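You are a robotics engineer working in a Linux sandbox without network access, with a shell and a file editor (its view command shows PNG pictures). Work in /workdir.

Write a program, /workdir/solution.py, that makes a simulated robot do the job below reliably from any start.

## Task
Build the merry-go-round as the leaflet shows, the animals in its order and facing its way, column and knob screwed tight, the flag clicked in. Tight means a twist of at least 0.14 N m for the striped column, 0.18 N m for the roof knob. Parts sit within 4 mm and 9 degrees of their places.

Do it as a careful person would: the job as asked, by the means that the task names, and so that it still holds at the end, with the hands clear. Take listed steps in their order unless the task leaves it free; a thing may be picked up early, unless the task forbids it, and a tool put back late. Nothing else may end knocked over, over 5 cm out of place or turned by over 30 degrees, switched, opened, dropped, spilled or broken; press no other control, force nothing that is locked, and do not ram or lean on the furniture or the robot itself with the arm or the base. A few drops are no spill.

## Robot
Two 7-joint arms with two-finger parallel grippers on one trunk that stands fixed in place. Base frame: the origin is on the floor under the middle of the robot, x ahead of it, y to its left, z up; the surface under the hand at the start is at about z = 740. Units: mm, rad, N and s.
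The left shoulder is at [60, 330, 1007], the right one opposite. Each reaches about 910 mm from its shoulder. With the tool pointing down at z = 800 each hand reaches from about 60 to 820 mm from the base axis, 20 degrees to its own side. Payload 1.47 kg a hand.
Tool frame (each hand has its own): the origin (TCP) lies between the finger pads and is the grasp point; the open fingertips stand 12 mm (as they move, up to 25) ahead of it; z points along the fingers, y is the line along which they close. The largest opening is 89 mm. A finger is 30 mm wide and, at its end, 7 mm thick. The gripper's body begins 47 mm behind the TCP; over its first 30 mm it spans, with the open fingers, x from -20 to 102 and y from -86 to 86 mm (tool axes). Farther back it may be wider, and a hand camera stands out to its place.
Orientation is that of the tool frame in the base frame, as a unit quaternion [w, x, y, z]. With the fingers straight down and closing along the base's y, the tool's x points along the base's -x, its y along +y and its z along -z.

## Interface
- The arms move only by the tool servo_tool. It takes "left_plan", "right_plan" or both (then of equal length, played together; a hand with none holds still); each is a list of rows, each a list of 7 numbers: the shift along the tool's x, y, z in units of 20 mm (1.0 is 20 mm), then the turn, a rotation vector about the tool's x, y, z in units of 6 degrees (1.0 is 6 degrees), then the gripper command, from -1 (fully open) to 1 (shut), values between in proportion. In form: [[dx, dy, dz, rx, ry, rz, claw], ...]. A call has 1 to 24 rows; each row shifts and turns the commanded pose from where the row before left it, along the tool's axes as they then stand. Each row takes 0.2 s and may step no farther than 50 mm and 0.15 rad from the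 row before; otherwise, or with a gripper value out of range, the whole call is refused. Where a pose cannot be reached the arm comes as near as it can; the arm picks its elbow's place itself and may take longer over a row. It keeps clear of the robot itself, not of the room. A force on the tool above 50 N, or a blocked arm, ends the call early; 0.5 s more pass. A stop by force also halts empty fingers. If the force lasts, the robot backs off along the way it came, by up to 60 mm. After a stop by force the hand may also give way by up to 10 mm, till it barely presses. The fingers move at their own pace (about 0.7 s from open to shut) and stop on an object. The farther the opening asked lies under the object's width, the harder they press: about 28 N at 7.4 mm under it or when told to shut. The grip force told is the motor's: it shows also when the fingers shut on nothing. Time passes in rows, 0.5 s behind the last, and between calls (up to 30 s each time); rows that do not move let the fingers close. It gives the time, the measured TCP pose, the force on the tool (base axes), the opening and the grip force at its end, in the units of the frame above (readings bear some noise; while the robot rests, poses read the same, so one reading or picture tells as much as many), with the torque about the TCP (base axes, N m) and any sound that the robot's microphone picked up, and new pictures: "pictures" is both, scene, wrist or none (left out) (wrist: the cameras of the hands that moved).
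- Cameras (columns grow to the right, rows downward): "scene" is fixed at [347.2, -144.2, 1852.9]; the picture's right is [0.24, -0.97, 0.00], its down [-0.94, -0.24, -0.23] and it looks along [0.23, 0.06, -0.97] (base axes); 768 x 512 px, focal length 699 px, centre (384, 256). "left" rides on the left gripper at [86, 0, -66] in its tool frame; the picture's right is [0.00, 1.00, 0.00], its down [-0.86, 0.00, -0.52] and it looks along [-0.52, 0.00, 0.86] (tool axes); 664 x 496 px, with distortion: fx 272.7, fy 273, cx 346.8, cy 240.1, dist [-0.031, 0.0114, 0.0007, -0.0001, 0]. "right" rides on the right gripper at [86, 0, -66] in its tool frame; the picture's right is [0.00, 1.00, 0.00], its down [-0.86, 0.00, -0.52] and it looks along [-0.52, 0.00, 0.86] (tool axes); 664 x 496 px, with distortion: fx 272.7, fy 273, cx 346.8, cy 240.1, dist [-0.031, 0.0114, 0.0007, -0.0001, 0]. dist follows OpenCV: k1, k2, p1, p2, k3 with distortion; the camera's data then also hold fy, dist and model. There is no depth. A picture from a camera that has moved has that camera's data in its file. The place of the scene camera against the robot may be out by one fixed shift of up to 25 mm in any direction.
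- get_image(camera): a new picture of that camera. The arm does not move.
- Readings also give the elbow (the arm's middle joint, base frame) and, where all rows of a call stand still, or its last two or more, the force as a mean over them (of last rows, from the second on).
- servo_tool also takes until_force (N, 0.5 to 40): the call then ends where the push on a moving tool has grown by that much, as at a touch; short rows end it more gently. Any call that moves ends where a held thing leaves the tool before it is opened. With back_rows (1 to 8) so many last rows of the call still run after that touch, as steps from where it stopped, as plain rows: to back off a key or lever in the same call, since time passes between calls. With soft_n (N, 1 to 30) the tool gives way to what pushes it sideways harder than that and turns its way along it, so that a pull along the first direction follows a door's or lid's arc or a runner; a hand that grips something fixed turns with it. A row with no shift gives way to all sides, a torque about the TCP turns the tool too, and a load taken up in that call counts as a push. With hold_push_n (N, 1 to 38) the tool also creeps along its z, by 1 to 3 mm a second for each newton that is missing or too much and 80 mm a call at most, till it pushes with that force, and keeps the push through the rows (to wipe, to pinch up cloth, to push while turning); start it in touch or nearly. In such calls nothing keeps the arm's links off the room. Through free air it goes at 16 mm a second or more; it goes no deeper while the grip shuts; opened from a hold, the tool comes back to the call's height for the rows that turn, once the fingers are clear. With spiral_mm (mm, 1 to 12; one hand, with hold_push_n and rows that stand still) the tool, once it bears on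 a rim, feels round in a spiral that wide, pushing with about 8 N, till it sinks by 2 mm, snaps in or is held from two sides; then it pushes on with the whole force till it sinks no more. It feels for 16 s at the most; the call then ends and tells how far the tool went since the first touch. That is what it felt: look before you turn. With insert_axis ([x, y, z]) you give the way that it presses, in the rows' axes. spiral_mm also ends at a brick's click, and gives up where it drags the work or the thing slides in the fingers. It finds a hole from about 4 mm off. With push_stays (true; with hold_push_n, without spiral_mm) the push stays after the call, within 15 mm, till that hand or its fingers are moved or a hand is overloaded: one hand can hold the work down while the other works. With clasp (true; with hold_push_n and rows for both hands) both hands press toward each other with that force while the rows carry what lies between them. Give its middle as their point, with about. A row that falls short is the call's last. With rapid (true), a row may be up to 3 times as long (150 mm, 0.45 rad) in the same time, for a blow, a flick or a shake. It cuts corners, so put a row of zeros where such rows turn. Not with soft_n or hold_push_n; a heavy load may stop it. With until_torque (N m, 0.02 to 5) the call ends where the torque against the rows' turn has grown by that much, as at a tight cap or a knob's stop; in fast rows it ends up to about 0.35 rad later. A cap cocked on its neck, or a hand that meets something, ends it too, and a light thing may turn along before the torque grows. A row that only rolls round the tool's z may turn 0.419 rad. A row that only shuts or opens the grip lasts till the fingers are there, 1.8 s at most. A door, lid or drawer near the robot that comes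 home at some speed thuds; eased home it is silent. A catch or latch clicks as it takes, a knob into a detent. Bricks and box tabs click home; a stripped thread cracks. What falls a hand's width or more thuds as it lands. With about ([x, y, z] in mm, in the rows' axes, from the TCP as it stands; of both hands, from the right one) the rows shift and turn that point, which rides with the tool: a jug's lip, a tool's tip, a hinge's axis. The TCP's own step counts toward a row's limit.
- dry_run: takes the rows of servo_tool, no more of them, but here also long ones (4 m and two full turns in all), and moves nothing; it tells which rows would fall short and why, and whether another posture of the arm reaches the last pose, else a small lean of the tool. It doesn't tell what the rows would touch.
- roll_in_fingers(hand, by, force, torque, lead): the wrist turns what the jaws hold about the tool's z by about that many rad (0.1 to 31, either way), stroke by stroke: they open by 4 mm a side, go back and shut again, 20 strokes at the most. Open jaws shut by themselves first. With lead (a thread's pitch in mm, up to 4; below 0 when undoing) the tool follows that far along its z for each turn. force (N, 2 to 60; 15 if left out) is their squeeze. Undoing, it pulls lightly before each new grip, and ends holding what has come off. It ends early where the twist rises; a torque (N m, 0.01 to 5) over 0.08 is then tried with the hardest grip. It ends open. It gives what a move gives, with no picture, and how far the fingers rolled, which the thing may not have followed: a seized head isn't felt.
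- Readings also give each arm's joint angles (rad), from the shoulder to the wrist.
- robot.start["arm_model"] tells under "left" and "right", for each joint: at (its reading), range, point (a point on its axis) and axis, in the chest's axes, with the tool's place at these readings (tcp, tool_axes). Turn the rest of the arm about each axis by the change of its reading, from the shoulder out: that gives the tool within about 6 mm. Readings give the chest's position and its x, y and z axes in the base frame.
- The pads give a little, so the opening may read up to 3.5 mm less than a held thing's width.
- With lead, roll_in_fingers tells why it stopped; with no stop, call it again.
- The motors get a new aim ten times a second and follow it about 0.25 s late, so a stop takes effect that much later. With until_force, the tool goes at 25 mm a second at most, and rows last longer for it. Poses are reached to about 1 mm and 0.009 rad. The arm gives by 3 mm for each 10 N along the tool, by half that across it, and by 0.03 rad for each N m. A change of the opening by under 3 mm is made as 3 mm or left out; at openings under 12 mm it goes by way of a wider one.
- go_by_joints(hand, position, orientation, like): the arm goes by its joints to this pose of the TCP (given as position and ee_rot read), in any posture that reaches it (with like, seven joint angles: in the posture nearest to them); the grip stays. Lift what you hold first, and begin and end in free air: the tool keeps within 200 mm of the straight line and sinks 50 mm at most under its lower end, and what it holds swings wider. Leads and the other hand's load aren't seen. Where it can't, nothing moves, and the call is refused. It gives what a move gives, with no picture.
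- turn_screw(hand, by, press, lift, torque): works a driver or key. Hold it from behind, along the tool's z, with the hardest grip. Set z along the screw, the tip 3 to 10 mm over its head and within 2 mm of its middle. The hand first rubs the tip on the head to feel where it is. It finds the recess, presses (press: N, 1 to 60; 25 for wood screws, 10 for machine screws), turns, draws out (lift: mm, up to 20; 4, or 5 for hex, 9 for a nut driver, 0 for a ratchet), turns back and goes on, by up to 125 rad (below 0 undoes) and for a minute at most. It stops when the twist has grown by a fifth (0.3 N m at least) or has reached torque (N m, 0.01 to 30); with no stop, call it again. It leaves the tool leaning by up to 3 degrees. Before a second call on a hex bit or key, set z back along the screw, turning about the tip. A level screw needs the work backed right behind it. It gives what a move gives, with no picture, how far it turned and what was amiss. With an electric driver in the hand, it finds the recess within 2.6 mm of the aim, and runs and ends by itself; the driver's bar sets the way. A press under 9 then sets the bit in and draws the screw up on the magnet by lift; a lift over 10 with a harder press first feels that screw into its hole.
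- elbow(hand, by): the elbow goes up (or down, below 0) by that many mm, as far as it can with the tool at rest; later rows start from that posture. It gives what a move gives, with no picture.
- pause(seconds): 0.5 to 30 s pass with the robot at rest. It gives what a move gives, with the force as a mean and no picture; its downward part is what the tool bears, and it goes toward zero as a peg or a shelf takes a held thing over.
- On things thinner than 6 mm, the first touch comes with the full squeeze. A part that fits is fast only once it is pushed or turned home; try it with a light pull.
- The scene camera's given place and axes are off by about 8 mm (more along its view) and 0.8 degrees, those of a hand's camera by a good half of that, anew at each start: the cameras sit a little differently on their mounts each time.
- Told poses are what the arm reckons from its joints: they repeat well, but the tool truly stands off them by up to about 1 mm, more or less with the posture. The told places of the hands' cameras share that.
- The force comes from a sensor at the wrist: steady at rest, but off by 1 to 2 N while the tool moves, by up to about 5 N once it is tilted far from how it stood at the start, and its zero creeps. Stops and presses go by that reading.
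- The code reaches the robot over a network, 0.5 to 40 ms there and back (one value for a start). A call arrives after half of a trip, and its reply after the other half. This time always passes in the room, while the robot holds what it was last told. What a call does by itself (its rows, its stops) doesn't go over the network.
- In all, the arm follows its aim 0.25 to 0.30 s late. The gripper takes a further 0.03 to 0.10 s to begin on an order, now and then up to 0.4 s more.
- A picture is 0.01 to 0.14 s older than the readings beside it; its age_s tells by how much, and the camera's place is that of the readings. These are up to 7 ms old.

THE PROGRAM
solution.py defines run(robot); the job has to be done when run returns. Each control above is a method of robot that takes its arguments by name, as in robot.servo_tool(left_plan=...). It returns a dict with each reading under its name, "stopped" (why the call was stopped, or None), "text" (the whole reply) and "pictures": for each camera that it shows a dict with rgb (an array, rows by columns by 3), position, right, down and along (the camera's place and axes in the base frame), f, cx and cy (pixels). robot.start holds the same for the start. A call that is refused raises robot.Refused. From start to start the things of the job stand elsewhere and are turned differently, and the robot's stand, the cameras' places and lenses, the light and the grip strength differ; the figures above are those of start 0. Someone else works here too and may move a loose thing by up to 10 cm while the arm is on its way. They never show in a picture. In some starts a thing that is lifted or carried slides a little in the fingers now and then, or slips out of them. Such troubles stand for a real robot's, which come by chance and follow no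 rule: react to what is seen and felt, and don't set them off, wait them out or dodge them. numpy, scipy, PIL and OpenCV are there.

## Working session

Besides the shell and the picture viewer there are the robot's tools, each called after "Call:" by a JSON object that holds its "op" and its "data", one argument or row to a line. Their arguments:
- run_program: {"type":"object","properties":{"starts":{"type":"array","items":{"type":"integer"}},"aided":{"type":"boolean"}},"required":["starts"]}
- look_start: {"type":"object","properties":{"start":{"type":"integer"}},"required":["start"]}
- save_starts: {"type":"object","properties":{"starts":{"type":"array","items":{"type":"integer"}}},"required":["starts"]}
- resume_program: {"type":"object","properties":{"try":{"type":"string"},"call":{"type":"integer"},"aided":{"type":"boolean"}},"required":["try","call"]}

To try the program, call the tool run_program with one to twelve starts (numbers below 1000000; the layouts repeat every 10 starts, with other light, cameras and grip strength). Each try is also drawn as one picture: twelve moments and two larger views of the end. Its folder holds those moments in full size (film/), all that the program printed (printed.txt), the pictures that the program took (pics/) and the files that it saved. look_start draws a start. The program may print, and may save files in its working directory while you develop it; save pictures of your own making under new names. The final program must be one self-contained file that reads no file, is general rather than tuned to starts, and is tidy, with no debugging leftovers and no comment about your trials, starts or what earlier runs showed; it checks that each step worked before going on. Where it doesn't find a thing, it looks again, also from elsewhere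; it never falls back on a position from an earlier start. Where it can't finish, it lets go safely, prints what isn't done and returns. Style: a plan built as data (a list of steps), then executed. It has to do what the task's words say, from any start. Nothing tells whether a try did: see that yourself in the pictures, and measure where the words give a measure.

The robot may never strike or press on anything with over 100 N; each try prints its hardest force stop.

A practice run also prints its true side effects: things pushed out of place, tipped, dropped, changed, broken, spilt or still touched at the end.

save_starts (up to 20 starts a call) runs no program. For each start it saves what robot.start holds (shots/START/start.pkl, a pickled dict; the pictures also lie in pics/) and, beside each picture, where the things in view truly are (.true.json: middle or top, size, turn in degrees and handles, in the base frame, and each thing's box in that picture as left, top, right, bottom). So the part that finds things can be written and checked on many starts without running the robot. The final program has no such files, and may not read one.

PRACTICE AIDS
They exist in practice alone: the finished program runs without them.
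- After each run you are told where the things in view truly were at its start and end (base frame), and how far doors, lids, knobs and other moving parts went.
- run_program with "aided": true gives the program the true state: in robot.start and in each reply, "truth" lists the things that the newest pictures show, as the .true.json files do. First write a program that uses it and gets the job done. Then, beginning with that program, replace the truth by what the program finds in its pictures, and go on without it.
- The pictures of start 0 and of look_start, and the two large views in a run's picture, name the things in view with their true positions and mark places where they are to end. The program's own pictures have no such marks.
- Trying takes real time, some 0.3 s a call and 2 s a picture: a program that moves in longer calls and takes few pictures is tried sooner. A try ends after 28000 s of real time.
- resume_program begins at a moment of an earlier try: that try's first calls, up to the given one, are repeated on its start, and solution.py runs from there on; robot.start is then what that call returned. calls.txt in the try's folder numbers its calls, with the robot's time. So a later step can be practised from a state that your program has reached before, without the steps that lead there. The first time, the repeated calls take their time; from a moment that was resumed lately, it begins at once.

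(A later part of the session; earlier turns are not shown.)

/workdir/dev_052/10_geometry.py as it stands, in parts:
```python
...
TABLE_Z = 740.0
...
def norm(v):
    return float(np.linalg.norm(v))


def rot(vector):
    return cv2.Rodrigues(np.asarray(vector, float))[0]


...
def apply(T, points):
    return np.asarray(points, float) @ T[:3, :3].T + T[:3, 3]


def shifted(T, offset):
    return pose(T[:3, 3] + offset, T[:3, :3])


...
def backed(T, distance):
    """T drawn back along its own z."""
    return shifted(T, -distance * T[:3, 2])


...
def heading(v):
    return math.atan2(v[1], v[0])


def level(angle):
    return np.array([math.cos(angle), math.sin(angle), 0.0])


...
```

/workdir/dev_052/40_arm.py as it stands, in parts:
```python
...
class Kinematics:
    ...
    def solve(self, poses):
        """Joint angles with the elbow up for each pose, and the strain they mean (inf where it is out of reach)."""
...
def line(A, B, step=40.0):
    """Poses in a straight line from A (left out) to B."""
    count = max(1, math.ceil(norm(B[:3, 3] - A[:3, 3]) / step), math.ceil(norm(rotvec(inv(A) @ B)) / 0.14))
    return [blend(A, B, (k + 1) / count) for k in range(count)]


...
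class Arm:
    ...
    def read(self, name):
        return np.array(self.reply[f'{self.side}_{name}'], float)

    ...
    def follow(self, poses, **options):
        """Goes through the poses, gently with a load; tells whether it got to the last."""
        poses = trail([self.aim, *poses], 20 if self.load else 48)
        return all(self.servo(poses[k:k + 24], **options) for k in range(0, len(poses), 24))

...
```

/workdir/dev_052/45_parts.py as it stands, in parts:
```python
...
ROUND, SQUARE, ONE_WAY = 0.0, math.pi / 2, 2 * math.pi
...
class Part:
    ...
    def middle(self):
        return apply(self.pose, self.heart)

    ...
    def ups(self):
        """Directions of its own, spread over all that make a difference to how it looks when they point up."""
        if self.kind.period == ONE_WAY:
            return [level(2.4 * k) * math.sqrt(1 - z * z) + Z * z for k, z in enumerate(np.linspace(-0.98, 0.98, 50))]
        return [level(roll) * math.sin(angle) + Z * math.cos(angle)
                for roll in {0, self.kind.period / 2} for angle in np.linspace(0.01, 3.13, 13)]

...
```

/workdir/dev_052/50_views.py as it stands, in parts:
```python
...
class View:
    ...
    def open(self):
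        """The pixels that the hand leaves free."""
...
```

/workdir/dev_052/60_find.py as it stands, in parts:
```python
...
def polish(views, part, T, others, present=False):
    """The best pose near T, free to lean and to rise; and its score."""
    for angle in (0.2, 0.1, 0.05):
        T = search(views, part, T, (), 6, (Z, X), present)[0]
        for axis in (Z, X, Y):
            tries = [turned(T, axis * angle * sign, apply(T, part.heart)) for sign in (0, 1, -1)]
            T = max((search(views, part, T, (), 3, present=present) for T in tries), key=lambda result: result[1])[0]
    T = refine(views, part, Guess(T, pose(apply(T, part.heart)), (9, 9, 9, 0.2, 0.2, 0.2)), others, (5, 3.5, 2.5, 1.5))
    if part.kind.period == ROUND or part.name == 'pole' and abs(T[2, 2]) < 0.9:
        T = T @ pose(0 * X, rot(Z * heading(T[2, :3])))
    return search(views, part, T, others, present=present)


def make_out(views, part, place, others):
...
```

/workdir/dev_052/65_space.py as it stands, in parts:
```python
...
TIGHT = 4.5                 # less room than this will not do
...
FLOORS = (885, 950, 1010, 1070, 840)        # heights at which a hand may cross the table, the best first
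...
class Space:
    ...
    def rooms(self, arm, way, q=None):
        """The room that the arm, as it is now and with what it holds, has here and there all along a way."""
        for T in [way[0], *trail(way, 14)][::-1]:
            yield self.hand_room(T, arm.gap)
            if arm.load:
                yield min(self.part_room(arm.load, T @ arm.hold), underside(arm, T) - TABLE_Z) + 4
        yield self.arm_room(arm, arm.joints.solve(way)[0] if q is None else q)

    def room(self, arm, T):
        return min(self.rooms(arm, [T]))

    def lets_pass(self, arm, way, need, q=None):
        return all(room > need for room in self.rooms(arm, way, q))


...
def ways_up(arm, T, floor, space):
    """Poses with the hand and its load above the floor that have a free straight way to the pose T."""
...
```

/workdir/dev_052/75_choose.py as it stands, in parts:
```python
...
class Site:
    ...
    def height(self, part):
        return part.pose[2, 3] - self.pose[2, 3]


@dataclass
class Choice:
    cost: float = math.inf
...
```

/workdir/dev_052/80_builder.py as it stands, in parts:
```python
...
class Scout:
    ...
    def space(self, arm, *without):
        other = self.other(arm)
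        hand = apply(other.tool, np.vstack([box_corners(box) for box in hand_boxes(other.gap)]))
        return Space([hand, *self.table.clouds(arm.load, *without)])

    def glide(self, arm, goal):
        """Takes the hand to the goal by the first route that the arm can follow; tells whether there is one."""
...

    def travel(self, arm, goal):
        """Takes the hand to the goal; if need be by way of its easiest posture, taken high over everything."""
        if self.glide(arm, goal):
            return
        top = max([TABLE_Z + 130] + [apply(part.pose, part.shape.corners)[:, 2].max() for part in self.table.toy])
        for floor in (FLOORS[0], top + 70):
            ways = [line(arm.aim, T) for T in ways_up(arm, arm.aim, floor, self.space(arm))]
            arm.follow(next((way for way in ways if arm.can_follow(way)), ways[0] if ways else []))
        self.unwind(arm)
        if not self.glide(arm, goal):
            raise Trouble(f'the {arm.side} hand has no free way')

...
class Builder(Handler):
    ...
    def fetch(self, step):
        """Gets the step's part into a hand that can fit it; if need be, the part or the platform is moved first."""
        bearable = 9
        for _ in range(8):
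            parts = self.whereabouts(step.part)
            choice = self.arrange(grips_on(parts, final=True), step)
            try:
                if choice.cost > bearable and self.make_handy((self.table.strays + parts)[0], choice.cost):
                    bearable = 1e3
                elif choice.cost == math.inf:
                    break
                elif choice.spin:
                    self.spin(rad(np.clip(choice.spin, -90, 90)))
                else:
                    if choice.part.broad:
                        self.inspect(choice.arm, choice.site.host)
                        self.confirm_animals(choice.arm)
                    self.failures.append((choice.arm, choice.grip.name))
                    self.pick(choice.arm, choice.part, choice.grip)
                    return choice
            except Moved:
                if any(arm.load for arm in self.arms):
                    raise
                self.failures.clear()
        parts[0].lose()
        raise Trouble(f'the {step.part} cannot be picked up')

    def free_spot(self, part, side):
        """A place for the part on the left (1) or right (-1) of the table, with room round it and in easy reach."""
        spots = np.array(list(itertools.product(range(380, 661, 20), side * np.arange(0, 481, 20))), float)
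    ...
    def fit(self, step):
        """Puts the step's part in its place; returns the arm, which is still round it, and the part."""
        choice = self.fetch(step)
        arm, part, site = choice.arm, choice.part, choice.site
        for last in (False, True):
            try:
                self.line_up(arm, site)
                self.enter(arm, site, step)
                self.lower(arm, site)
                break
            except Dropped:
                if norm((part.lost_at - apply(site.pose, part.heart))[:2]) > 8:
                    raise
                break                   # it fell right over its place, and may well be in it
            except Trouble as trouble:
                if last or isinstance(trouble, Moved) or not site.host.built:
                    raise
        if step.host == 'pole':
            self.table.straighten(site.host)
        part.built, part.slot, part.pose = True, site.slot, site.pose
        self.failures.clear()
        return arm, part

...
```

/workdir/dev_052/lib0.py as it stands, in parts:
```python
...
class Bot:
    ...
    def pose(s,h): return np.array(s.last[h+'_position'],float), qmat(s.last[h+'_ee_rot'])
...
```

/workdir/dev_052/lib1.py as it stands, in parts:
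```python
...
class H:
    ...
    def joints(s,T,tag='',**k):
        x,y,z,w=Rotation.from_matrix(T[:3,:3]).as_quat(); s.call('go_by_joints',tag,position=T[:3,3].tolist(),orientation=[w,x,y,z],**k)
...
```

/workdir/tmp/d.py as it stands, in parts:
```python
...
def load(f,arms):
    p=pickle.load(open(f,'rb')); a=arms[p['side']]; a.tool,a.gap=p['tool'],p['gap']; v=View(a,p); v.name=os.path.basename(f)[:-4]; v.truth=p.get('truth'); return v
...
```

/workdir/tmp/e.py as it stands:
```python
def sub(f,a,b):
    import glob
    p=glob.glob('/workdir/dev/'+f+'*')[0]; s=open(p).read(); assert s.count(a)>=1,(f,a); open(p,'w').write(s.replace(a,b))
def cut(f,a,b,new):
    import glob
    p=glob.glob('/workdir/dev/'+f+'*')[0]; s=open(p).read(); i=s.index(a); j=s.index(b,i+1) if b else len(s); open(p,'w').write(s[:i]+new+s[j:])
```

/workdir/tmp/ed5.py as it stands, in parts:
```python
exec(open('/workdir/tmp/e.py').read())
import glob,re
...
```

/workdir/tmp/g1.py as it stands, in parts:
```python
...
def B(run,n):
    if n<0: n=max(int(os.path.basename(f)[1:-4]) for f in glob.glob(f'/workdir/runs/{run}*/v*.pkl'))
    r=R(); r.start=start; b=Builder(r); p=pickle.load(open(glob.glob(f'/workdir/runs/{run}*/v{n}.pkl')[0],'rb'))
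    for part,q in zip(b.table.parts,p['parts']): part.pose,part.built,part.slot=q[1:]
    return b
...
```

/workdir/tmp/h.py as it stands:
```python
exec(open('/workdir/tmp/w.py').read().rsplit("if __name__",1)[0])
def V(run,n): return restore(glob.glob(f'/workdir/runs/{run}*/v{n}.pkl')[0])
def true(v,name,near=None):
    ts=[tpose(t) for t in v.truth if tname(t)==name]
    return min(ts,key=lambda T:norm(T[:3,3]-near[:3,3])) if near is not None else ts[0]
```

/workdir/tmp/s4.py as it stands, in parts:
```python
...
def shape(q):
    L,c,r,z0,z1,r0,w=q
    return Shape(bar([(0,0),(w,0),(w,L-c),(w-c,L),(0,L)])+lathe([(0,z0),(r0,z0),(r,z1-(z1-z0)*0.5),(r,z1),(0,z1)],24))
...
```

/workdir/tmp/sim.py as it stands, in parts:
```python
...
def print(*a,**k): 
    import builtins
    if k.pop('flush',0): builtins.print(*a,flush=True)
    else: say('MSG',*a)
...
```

```bash
cd /workdir && awk '$1>=989 && $1<=1075' runs/052_start175/log.txt | grep -E 'pick|haul|drag|arrange|let_down|unwind|go_by|!!' | cut -c1-150 | uniq | head -30; awk '$1>=781 && $1<=830' runs/052_start172/log.txt | grep -v dry | cut -c1-170 | head -14; sed -n 651,670p runs/052_start172/calls.txt | cut -c1-200; export OMP_NUM_THREADS=1; cat > tmp/x5.py <<'E'
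exec(open('/workdir/tmp/g1.py').read().split('if __name__')[0])
b=B('052_start175',942); p=pickle.load(open('/workdir/runs/052_start175/v942.pkl','rb')); a=b.arms[0]
a.reply=dict(a.reply); a.reply['right_finger_gap']=p['gap']; a.aim=p['tool']; a.load=b.table['knob']; a.hold=p['load'][1]
sp=b.space(a); print(sp.room(a,a.aim),[round(r,1) for r in sp.rooms(a,[a.aim])], a.joints.solve([a.aim]))
for d in (20,40,60,85,120,160):
    T=backed(a.aim,d); U=shifted(a.aim,Z*d); print(d,np.round(list(sp.rooms(a,[T])),1),a.joints.solve([T])[1],np.round(list(sp.rooms(a,[U])),1),a.joints.solve([U])[1])
for f in (775,835,*FLOORS): print(f,[T[:3,3].round() for T in ways_up(a,a.aim,f,sp)])
print([(q.name,q.middle.round()) for q in b.table.parts if q.name in('roof','holder','leaflet','flag','knob')])
E
python3 tmp/x5.py
```

```text
 989     unwind R
 989      !! Trouble the right hand cannot get clear
 990     unwind R
 990      !! Trouble the right hand cannot get clear
 991     unwind R
 991      !! Trouble the right hand cannot get clear
 992     unwind R
 992      !! Trouble the right hand cannot get clear
 992  let_down R
1018 arrange [18] knob -> inf None None None spin 0 
1018   pick R knob (29, 80, 30, 0, 0)
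1039 arrange [18] knob -> 1.1 R (29, 340, 0, 0, 0) site(column,None) spin 0 
1039 pick R knob (29, 340, 0, 0, 0)
 781   !! Trouble the left hand cannot get clear
 781  travel failed L [ 711  100 1145]z[ 9 -3 -4]x[ 1 -7  7] [665  51 911]z[ 2 -6 -8]x[ 3 -8  6] [-0.4  0.7  1.4  1.5  1.5 -0.7 -2.7] the left hand cannot get clear
 781 recover
 781  put_back L
 781   set_down L site(None,None)
 781    line_up L site(None,None)
 782     track_load v782 -> (0.16,0.00) rabbit off [-0.8 -1.6  1.5] yaw 1 tilt 44/42.9
 786     elbow l 250 [-0.8  0.5  0.9  2.   2.1 -0.4 -2.4]
 787     elbow l 119 [-0.8  0.5  0.9  2.   2.1 -0.4 -2.4]
 790     track_load v790 -> (0.27,0.00) rabbit off [ 0.7 -1.2  1.2] yaw -0 tilt 3/0.5
 791    lower L site(None,None)
 792      servo l [612.4 414.9 794.7] F [0.2 0.2 2. ] gap 19.9 stopped in row 10 (left hand): touch
 792     sink L site(None,None) 0.50 -> True h 2.0 F [0.2 0.2 2. ]
 793    servo l [612.4 414.9 794.7] F [0.3 0.1 1.4] gap 29.6 
651 1269.7 s servo_tool
652 1270.9 s go_by_joints
653 1272.3 s go_by_joints
654 1272.5 s get_image
655 1273.2 s dry_run
656 1273.2 s dry_run
657 1273.2 s dry_run
658 1273.3 s dry_run
659 1273.3 s dry_run
660 1273.3 s dry_run
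661 1273.4 s dry_run
662 1273.5 s dry_run
663 1273.5 s dry_run
664 1273.6 s dry_run
665 1273.6 s dry_run
666 1273.6 s dry_run
667 1273.7 s dry_run
668 1273.7 s dry_run
669 1273.8 s dry_run
670 1273.8 s dry_run
13.265479602333249 [np.float64(13.3), np.float64(29.1), np.float64(15.9)] (array([[0.29472726, 1.1521395 , 0.04862178, 0.79307591, 0.1901003 , 1.05259996, 2.11279912]]), array([1.02695096]))
20 [ 8.5 34.  30. ] [0.92065708] [ 8.5 34.  30. ] [1.08262227]
40 [ 8.5 34.  30. ] [0.8590641] [ 8.5 34.  30. ] [1.18866876]
60 [ 8.5 34.  30. ] [0.82747851] [ 8.6 34.  30. ] [1.37565769]
85 [ 8.6 34.  30. ] [0.820773] [ 8.9 34.  30. ] [inf]
120 [28.9 34.  30. ] [0.87181472] [30. 34. 30.] [inf]
160 [30. 34. 30.] [1.0657331] [30. 34. 30.] [inf]
775 [array([ 739., -136.,  807.])]
835 []
885 []
950 []
1010 []
1070 []
840 []
[('leaflet', array([901.,  42., 870.])), ('roof', array([591., -29., 928.])), ('flag', array([ 774., -234.,  745.])), ('knob', array([756., -65., 778.])), ('holder', array([750., 190., 751.]))]
```

```bash
cd /workdir && python3 - <<'E'
exec(open('/workdir/tmp/e.py').read())
sub('45',"""                for roll in {0, self.kind.period / 2} for angle in np.linspace(0.01, 3.13, 13)]""",
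"""                for roll in {0, self.kind.period / 2} for angle in np.arange(0.01, 3.2 if self.kind.falls else 1.6, 0.26)]""")
sub('45',"""        return [level(roll) * math.sin(angle) + Z * math.cos(angle)
                for roll in {0, self.kind.period / 2} for angle in np.arange(0.01, 3.2 if self.kind.falls else 1.6, 0.26)]""",
"""        return [level(roll) * math.sin(angle) + Z * math.cos(angle) for roll in {0, self.kind.period / 2}
                for angle in np.arange(0.01, math.pi if self.kind.falls else SQUARE, 0.26)]""")
sub('60',"""    \"\"\"The best pose near T, free to lean and to rise; and its score.\"\"\"""","""    \"\"\"The best pose near T, free to lean and to rise but not to sink into the table; and its score.\"\"\"""")
sub('60',"""        T = T @ pose(0 * X, rot(Z * heading(T[2, :3])))
    return""","""        T = T @ pose(0 * X, rot(Z * heading(T[2, :3])))
    if apply(T, part.shape.corners)[:, 2].min() < TABLE_Z - 8:
        return T, 0.0
    return""")
sub('80',"""        if self.glide(arm, goal):
            return
        top =""","""        if self.glide(arm, goal) or self.back_out(arm) and self.glide(arm, goal):
            return
        top =""")
sub('80',"""    def travel(self, arm, goal):""","""    def back_out(self, arm):
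        \"\"\"Draws the hand slowly out of a narrow place, the way it came; tells whether it did.\"\"\"
        space, way = self.space(arm), line(arm.aim, backed(arm.aim, 120), 10)
        return space.room(arm, arm.aim) < 25 and space.lets_pass(arm, way, TIGHT) and arm.follow(way + way[-1:])

    def travel(self, arm, goal):""")
sub('80',"""            except Trouble as trouble:
                if last or isinstance(trouble, Moved) or not site.host.built:
                    raise
""","""            except Moved:
                if part.source or not site.has_taken(part):
                    raise
                arm.load = None         # it has slid on down, and the fingers have shut on what it is threaded on
                break
            except Trouble:
                if last or not site.host.built:
                    raise
""")
sub('75',"""        return part.pose[2, 3] - self.pose[2, 3]
""","""        return part.pose[2, 3] - self.pose[2, 3]

    def has_taken(self, part):
        return self.height(part) < self.travel and norm((part.pose - self.pose)[:2, 3]) < 10
""")
E
cat tmp/f9.py; ls runs/052_start179/v9[1-4]*.pkl runs/052_start173/v[12]*.pkl | xargs -n1 basename | tr '\n' ' '
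```

```text
exec(open('/workdir/tmp/h.py').read())
run,name=sys.argv[1:3]
vs=[V(run,n) for n in sys.argv[3:]]; tab=vs[-1][1]; views=[v for v,_ in vs]; p=[q for q in tab.missing if q.name==name][0]; p.lost_at=np.array([540,-80,740.])
print([(t['centre'],t['tilt']) for t in views[-1].truth if tname(t)==name])
print(perches(views,p,tab.parts)); t=time.time(); tab.discover(views); print(p.pose is not None and (p.middle,np.degrees(math.acos(p.pose[2,2])),search(views,p,p.pose,tab.parts)[1]),time.time()-t)
tile([draw(v,tab) for v in views],2)
v102.pkl v104.pkl v109.pkl v11.pkl v113.pkl v119.pkl v131.pkl v134.pkl v139.pkl v14.pkl v142.pkl v145.pkl v148.pkl v151.pkl v154.pkl v165.pkl v168.pkl v17.pkl v171.pkl v177.pkl v180.pkl v191.pkl v194.pkl v197.pkl v203.pkl v207.pkl v211.pkl v216.pkl v23.pkl v27.pkl v910.pkl v92.pkl v920.pkl v923.pkl v931.pkl v934.pkl v938.pkl v943.pkl 
```

```bash
cd /workdir && export OMP_NUM_THREADS=1; sed -i 's/p=\[q for q in tab.missing if q.name==name\]\[0\];/p=[q for q in tab.missing+tab.loose if q.name==name][0]; p.pose=None;/' tmp/f9.py; python3 tmp/f9.py 052_start173 'bearing ring' 191 194 197 203;  python3 tmp/f9.py 052_start173 'bearing ring' 131 134 139; python3 tmp/f9.py 052_start179 roof 920 923 931; python3 tmp/f9.py 052_start179 roof 934 938 943
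```

```text
[([588.0, -67.0, 776.0], 0)]
[array([361.7195552 , 236.37046223, 845.        ]), array([589.248632  , -79.16034992, 801.        ]), array([422.71505687, -91.48984978, 761.        ])]
(array([589.01215159, -66.46931585, 777.69611617]), np.float64(12.680040454808243), 0.8677492886437913) 7.783716201782227
[([588.0, -67.0, 776.0], 0)]
[array([604.67762244, -57.27823261, 873.        ]), array([508.10557437, -11.79285145, 873.        ])]
False 9.762603759765625
[([582.0, -173.0, 777.0], 9)]
[array([ 579.74140795, -165.50328176,  753.        ])]
False 6.016543626785278
[([582.0, -173.0, 777.0], 9)]
[array([ 578.4471467 , -166.00279814,  761.        ])]
False 6.454679489135742
```

View /workdir/tmp/a.png

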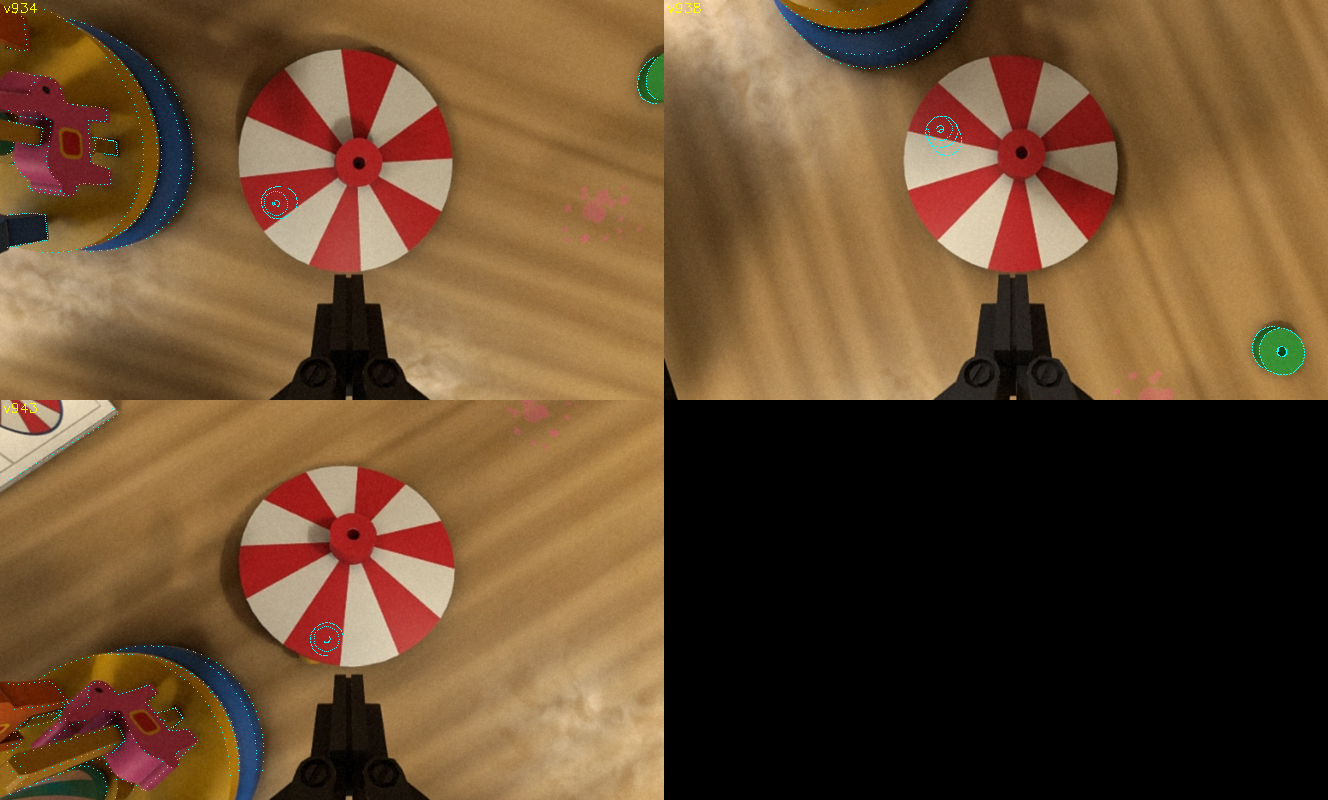

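```bash
cd /workdir; cat dev/60_find.py; cat tmp/f9.py
```

```text
# ---------------------------------------------------------------------------------------------------- finding

SEEN = 0.5                  # the score from which a part counts as seen where it is expected ...
FOUND = 0.62                # ... and where it is not
PLAIN = 0.82                # the score from which there is no better pose to look for
TABLE_AREA = np.array([(230, -760), (960, 690)])
GAPS = {'roof': 22, 'column': 7, 'flag': 10}        # half of how far apart the patches of one part may lie


def silhouette(view, parts):
    """The pixels that these parts cover."""
    mask = np.zeros_like(view.open)
    for part in parts:
        for triangle in view.project(apply(part.pose, part.shape.triangles)).clip(-3e3, 3e3):
            cv2.fillConvexPoly(mask, triangle.round().astype(np.int32), 1)
    return cv2.dilate(mask, np.ones((5, 5), np.uint8)) > 0


def patches(view, part, neighbours=()):
    """The middle and the length, in pixels, of each patch of the part's colour that lies outside its neighbours."""
    mask = ((view.tint(part.kind.colours[:1]) > 0.5) * view.open * ~silhouette(view, neighbours)).astype(np.uint8)
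    size = 2 * round(view.scale(np.r_[view.eye[:2, 3], TABLE_Z]) * GAPS.get(part.name, 1)) + 1
    mask = cv2.morphologyEx(mask, cv2.MORPH_OPEN, np.ones((3, 3), np.uint8)) if neighbours else mask
    mask = cv2.morphologyEx(mask, cv2.MORPH_CLOSE, cv2.getStructuringElement(cv2.MORPH_ELLIPSE, (size, size)))
    contours = cv2.findContours(mask, cv2.RETR_EXTERNAL, cv2.CHAIN_APPROX_NONE)[0]
    return [(pixel, max(sides)) for pixel, sides, _ in (cv2.minAreaRect(c) for c in contours if len(c) >= 14)]


def spots(view, part, height, others):
    """Where at that height the middle of the part may be, judged by the patches of its colour."""
    found, eye, colour = [], view.eye[:3, 3], part.kind.colours[0]
    others = [other for other in others if other is not part and other.pose is not None]
    alike = tuple(other for other in others if colour in other.kind.colours or other.name == 'holder')
    beside_alike = [] if part.lost_at is None else patches(view, part, alike)
    for pixel, length in dict.fromkeys(patches(view, part) + beside_alike):
        point, behind = view.at_height(pixel, height), view.at_height(pixel, TABLE_Z)
        if point is None or (point[:2] < TABLE_AREA[0]).any() or (point[:2] > TABLE_AREA[1]).any():
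            continue
        if not 0.6 * part.extents[1] < length / view.scale(point) < 1.45 * part.extents[2] + 8:
            continue
        in_line = [other for other in others if hidden(other.shape, other.pose, eye, [behind])[0]]
        if not (in_line and colour in max(in_line, key=lambda other: other.middle[2]).kind.colours
                or any(hidden(other.shape, other.pose, eye, [point])[0] for other in in_line)
                or any(norm(other.middle - point) < 22 and other.name != 'holder' for other in others)):
            found.append(point)
    return found


def perches(views, part, others):
    """Points, at any height, where two pictures both show a patch that may be the part; the likeliest first."""
    pairs = [(norm(a - b), (a + b) / 2) for height in TABLE_Z + np.arange(5, 170, 4)
             for one, other in itertools.combinations([spots(view, part, height, others) for view in views], 2)
             for a in one for b in other]
    places = []
    for miss, point in sorted(pairs, key=lambda pair: pair[0]):
        if miss < 6 + 0.1 * part.shape.radius and all(norm((point - place)[:2]) > 25 for place in places):
            places.append(point)
    return places


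def nearest_views(views, point, count):
    views = [view for view in views if view.shows(point[None])[0]]
    return sorted(views, key=lambda view: norm(view.eye[:3, 3] - point))[:count]


def settle(views, part, T, others, span, present=False):
    """The best pose on the table near T, and its score."""
    T = search(views, part, T, others, span, present=present)[0]
    racked = part.kind.lift and T[2, 2] > 0.98
    T = refine(views, part, on_table(T, 0.015, 0.02) if racked else on_table(T), others)
    return search(views, part, T, others, present=present)


def evidence(sets, score):
    """The score as weighed by the length of the edges in sight, so that no pose wins by hiding its misfits."""
    return (score - 0.25) * sum(edges.stride * edges.weights.sum() for edges in sets) ** 0.7


def ranked(views, part, others, results):
    """Poses with their scores, those with the most evidence first."""
    return sorted(results, key=lambda result: -evidence([Edges(view, part, result[0], others, 140) for view in views],
                                                        result[1]))


def locate(views, part, T, others, span, present=False):
    """Like settle, whichever way the part is turned."""
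    def best(T, yaws, span):
        tries = [search(views[:2], part, part.moved(T, apply(T, part.heart), yaw), (), span, present=present)
                 for yaw in yaws]
        return [T for T, score in sorted(tries, key=lambda result: -result[1]) if score > 0.5 * SEEN]

    yaws = part.yaws(T)
    rough = best(T, yaws, span)[:3]
    if len(yaws) > 1:
        rough = [(best(T, yaws[1] * np.linspace(-0.4, 0.4, 5), 3) or [T])[0] for T in rough]
    return ranked(views, part, others, [settle(views, part, T, others, 3, present) for T in rough] or [(T, 0.0)])[0]


def polish(views, part, T, others, present=False):
    """The best pose near T, free to lean and to rise but not to sink into the table; and its score."""
    for angle in (0.2, 0.1, 0.05):
        T = search(views, part, T, (), 6, (Z, X), present)[0]
        for axis in (Z, X, Y):
            tries = [turned(T, axis * angle * sign, apply(T, part.heart)) for sign in (0, 1, -1)]
            T = max((search(views, part, T, (), 3, present=present) for T in tries), key=lambda result: result[1])[0]
    T = refine(views, part, Guess(T, pose(apply(T, part.heart)), (9, 9, 9, 0.2, 0.2, 0.2)), others, (5, 3.5, 2.5, 1.5))
    if part.kind.period == ROUND or part.name == 'pole' and abs(T[2, 2]) < 0.9:
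        T = T @ pose(0 * X, rot(Z * heading(T[2, :3])))
    if apply(T, part.shape.corners)[:, 2].min() < TABLE_Z - 8:
        return T, 0.0
    return search(views, part, T, others, present=present)


def make_out(views, part, place, others):
    """The best pose, leaning any way, with the part's middle near the place; and its score."""
    leans = sorted(map(part.resting, part.ups()), key=lambda T: apply(T, part.heart)[2])
    leans = leans[:3] + [T for T in leans[3:] if apply(T, part.heart)[2] < place[2] + 15]
    rough = [search(views[:2], part, part.moved(shifted(T, place - apply(T, part.heart)), place, yaw), (),
                    6 + 0.1 * part.shape.radius) for T in leans for yaw in part.yaws(T)]
    rough.sort(key=lambda result: -result[1])
    return ranked(views, part, others, [polish(views, part, T, others) for T, _ in rough[:8]])[0]


def propped(part, T, others):
    """Whether the part, at the pose T, either lies on the table or touches something else."""
    cloud = apply(T, part.shape.cloud)
    feet, tree = cloud[cloud[:, 2] < TABLE_Z + 3, :2], cKDTree(cloud)
    return len(feet) > 0 and np.ptp(feet, axis=0).max() > 30 or any(
        tree.query(apply(other.pose, other.shape.cloud), distance_upper_bound=9)[0].min() < 9
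        for other in others if other is not part and other.pose is not None)


def printed(point, others):
    """Whether the point is on or behind the leaflet's face, so that what shows there is one of its drawings."""
    places = [apply(inv(other.pose), point) for other in others if other.name == 'leaflet' and other.pose is not None]
    return any(x > z * math.tan(LEAN) - 5 and abs(y) < SHEET[0] / 2 for x, y, z in places)


def on_platform(views, pole, platform, others):
    """Poses, with their scores, at which a pole may lie on the platform; against that, only its edges show."""
    views = [view for view in nearest_views(views, platform.middle, 3) if view.scale(platform.middle) > 0.7]
    stance = shifted(pole.resting(pole.kind.falls[0]), Z * (platform.middle[2] - TABLE_Z))
    results = [locate(views, pole, pole.moved(stance, platform.middle + (x, y, 0)), others, 13, True)
               for x, y in itertools.product(range(-84, 85, 24), repeat=2) if 25 < math.hypot(x, y) < 95]
    return [(T, score) for T, score in results if sum(Edges(view, pole, T, others).share > 0.5 for view in views) > 1]


def find(views, part, stances, others, count=1, present=False):
    """Poses (the best first) at which the pictures show such a part, anywhere on the table in one of the stances.

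    A part that was lost may also lie on something, or lean against it.
    """
    results = []
    for stance in stances:
        places = []
        for view in views:
            for point in spots(view, part, apply(stance, part.heart)[2], others):
                if all(norm(point - place) > 14 for place in places):
                    places.append(point)
        results += [locate(nearest_views(views, place, 3), part, part.moved(stance, place), others,
                           6 + 0.14 * part.shape.radius, present) for place in places]

    def plain(T, score):
        return score > PLAIN and max(Edges(view, part, T, others).share for view in views) > 0.8

    if part.lost_at is not None and not any(plain(*result) for result in results):
        odd = [make_out(nearest_views(views, place, 3), part, place, others)
               for place in perches(views, part, others)[:3]]
        for other in others:
            odd += on_platform(views, part, other, others) if (part.name, other.name) == ('pole', 'platform') else []
        results += [(T, score - (0.05 if propped(part, T, others) else 0.18)) for T, score in odd]
    results = [(T, score) for T, score in results if not printed(apply(T, part.heart), others)]
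    chosen, results = [], sorted(results, key=lambda result: -result[1])
    for T, score in results if part.lost_at is None else ranked(views, part, others, results):
        if score > (SEEN if present else FOUND) and all(norm(apply(T, part.heart) - apply(other, part.heart)) > 25
                                                        for other in chosen):
            chosen.append(T)
    return chosen[:count]


def sight(views, part):
    """Where each picture, taken by itself, shows a big part; the poses have the camera's error in them."""
    rest, found = part.resting(Z), []
    for view in views:
        for point in spots(view, part, apply(rest, part.heart)[2], ()):
            tries = [search([view], part, part.moved(rest, point, yaw), (), 25) for yaw in part.yaws(rest)]
            T = max(tries, key=lambda result: result[1])[0]
            T = refine([view], part, Guess(T, pose(T[:3, 3]), (15, 15, 15, 0.01, 0.01, 0.3)), (), (5, 3.5, 2.5, 1.5))
            if Edges(view, part, T, ()).share > 0.7 and search([view], part, T, ())[1] > SEEN:
                found.append((view, part, T))
    middle = np.median([T[:2, 3] for _, _, T in found] or [(0, 0)], axis=0)
    return [(view, part, T) for view, _, T in found if norm(T[:2, 3] - middle) < 25]


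def find_leaflet(views, leaflet):
    """The pose at which the leaflet, standing behind the parts, covers most of the white and least of the rest."""
    sheet = leaflet.shape.cloud[:45 * 32].reshape(45, 32, 3)[::4, ::4].reshape(-1, 3)
    best, steps = np.array([800.0, 0.0, 0.0]), np.array([30.0, 40.0, 0.1])
    for counts in ((5, 10, 5), (3, 3, 3), (3, 3, 3)):
        grid = best + steps * np.array(list(itertools.product(*(range(-k, k + 1) for k in counts))))
        points = np.array([apply(pose((x, y, TABLE_Z), rot(Z * yaw)), sheet) for x, y, yaw in grid])
        scores = 0
        for view in views:
            white, pixels = cv2.blur(view.tint(('white',)), (9, 9)), view.project(points)
            scores = scores + (view.shows(points) * (sample(white, pixels.clip(-9, 3e3)) - 0.4)).sum(1)
        best, steps = grid[np.argmax(scores)], steps / 3
    return settle(views, leaflet, pose((*best[:2], TABLE_Z), rot(Z * best[2])), (), 24)


def find_holder(views, holder, poles, others):
    """The holder has one more place than there are poles, at either end of their row."""
    feet = np.array([pole.pose[:3, 3] for pole in poles])
    along = np.linalg.svd(feet - feet.mean(0))[2][0]
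    tries = [holder.moved(holder.resting(Z), feet.mean(0) + side * along * POLE_PITCH / 2, heading(along))
             for side in (1, -1)]
    near = nearest_views(views, feet.mean(0), 4)
    return max((search(near, holder, T, others, 2) for T in tries), key=lambda result: result[1])


exec(open('/workdir/tmp/h.py').read())
run,name=sys.argv[1:3]
vs=[V(run,n) for n in sys.argv[3:]]; tab=vs[-1][1]; views=[v for v,_ in vs]; p=[q for q in tab.missing+tab.loose if q.name==name][0]; p.pose=None; p.lost_at=np.array([540,-80,740.])
print([(t['centre'],t['tilt']) for t in views[-1].truth if tname(t)==name])
print(perches(views,p,tab.parts)); t=time.time(); tab.discover(views); print(p.pose is not None and (p.middle,np.degrees(math.acos(p.pose[2,2])),search(views,p,p.pose,tab.parts)[1]),time.time()-t)
tile([draw(v,tab) for v in views],2)
```

```bash
cd /workdir; diff -r dev_052 dev | head -150
```

```text
diff -r dev_052/45_parts.py dev/45_parts.py
183,184c183,184
<         return [level(roll) * math.sin(angle) + Z * math.cos(angle)
<                 for roll in {0, self.kind.period / 2} for angle in np.linspace(0.01, 3.13, 13)]
---
>         return [level(roll) * math.sin(angle) + Z * math.cos(angle) for roll in {0, self.kind.period / 2}
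>                 for angle in np.arange(0.01, math.pi if self.kind.falls else SQUARE, 0.26)]
diff -r dev_052/60_find.py dev/60_find.py
101c101
<     """The best pose near T, free to lean and to rise; and its score."""
---
>     """The best pose near T, free to lean and to rise but not to sink into the table; and its score."""
109a110,111
>     if apply(T, part.shape.corners)[:, 2].min() < TABLE_Z - 8:
>         return T, 0.0
diff -r dev_052/75_choose.py dev/75_choose.py
27a28,30
>     def has_taken(self, part):
>         return self.height(part) < self.travel and norm((part.pose - self.pose)[:2, 3]) < 10
> 
diff -r dev_052/80_builder.py dev/80_builder.py
52a53,57
>     def back_out(self, arm):
>         """Draws the hand slowly out of a narrow place, the way it came; tells whether it did."""
>         space, way = self.space(arm), line(arm.aim, backed(arm.aim, 120), 10)
>         return space.room(arm, arm.aim) < 25 and space.lets_pass(arm, way, TIGHT) and arm.follow(way + way[-1:])
> 
55c60
<         if self.glide(arm, goal):
---
>         if self.glide(arm, goal) or self.back_out(arm) and self.glide(arm, goal):
694,695c699,705
<             except Trouble as trouble:
<                 if last or isinstance(trouble, Moved) or not site.host.built:
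---
>             except Moved:
>                 if part.source or not site.has_taken(part):
>                     raise
>                 arm.load = None         # it has slid on down, and the fingers have shut on what it is threaded on
>                 break
>             except Trouble:
>                 if last or not site.host.built:
```

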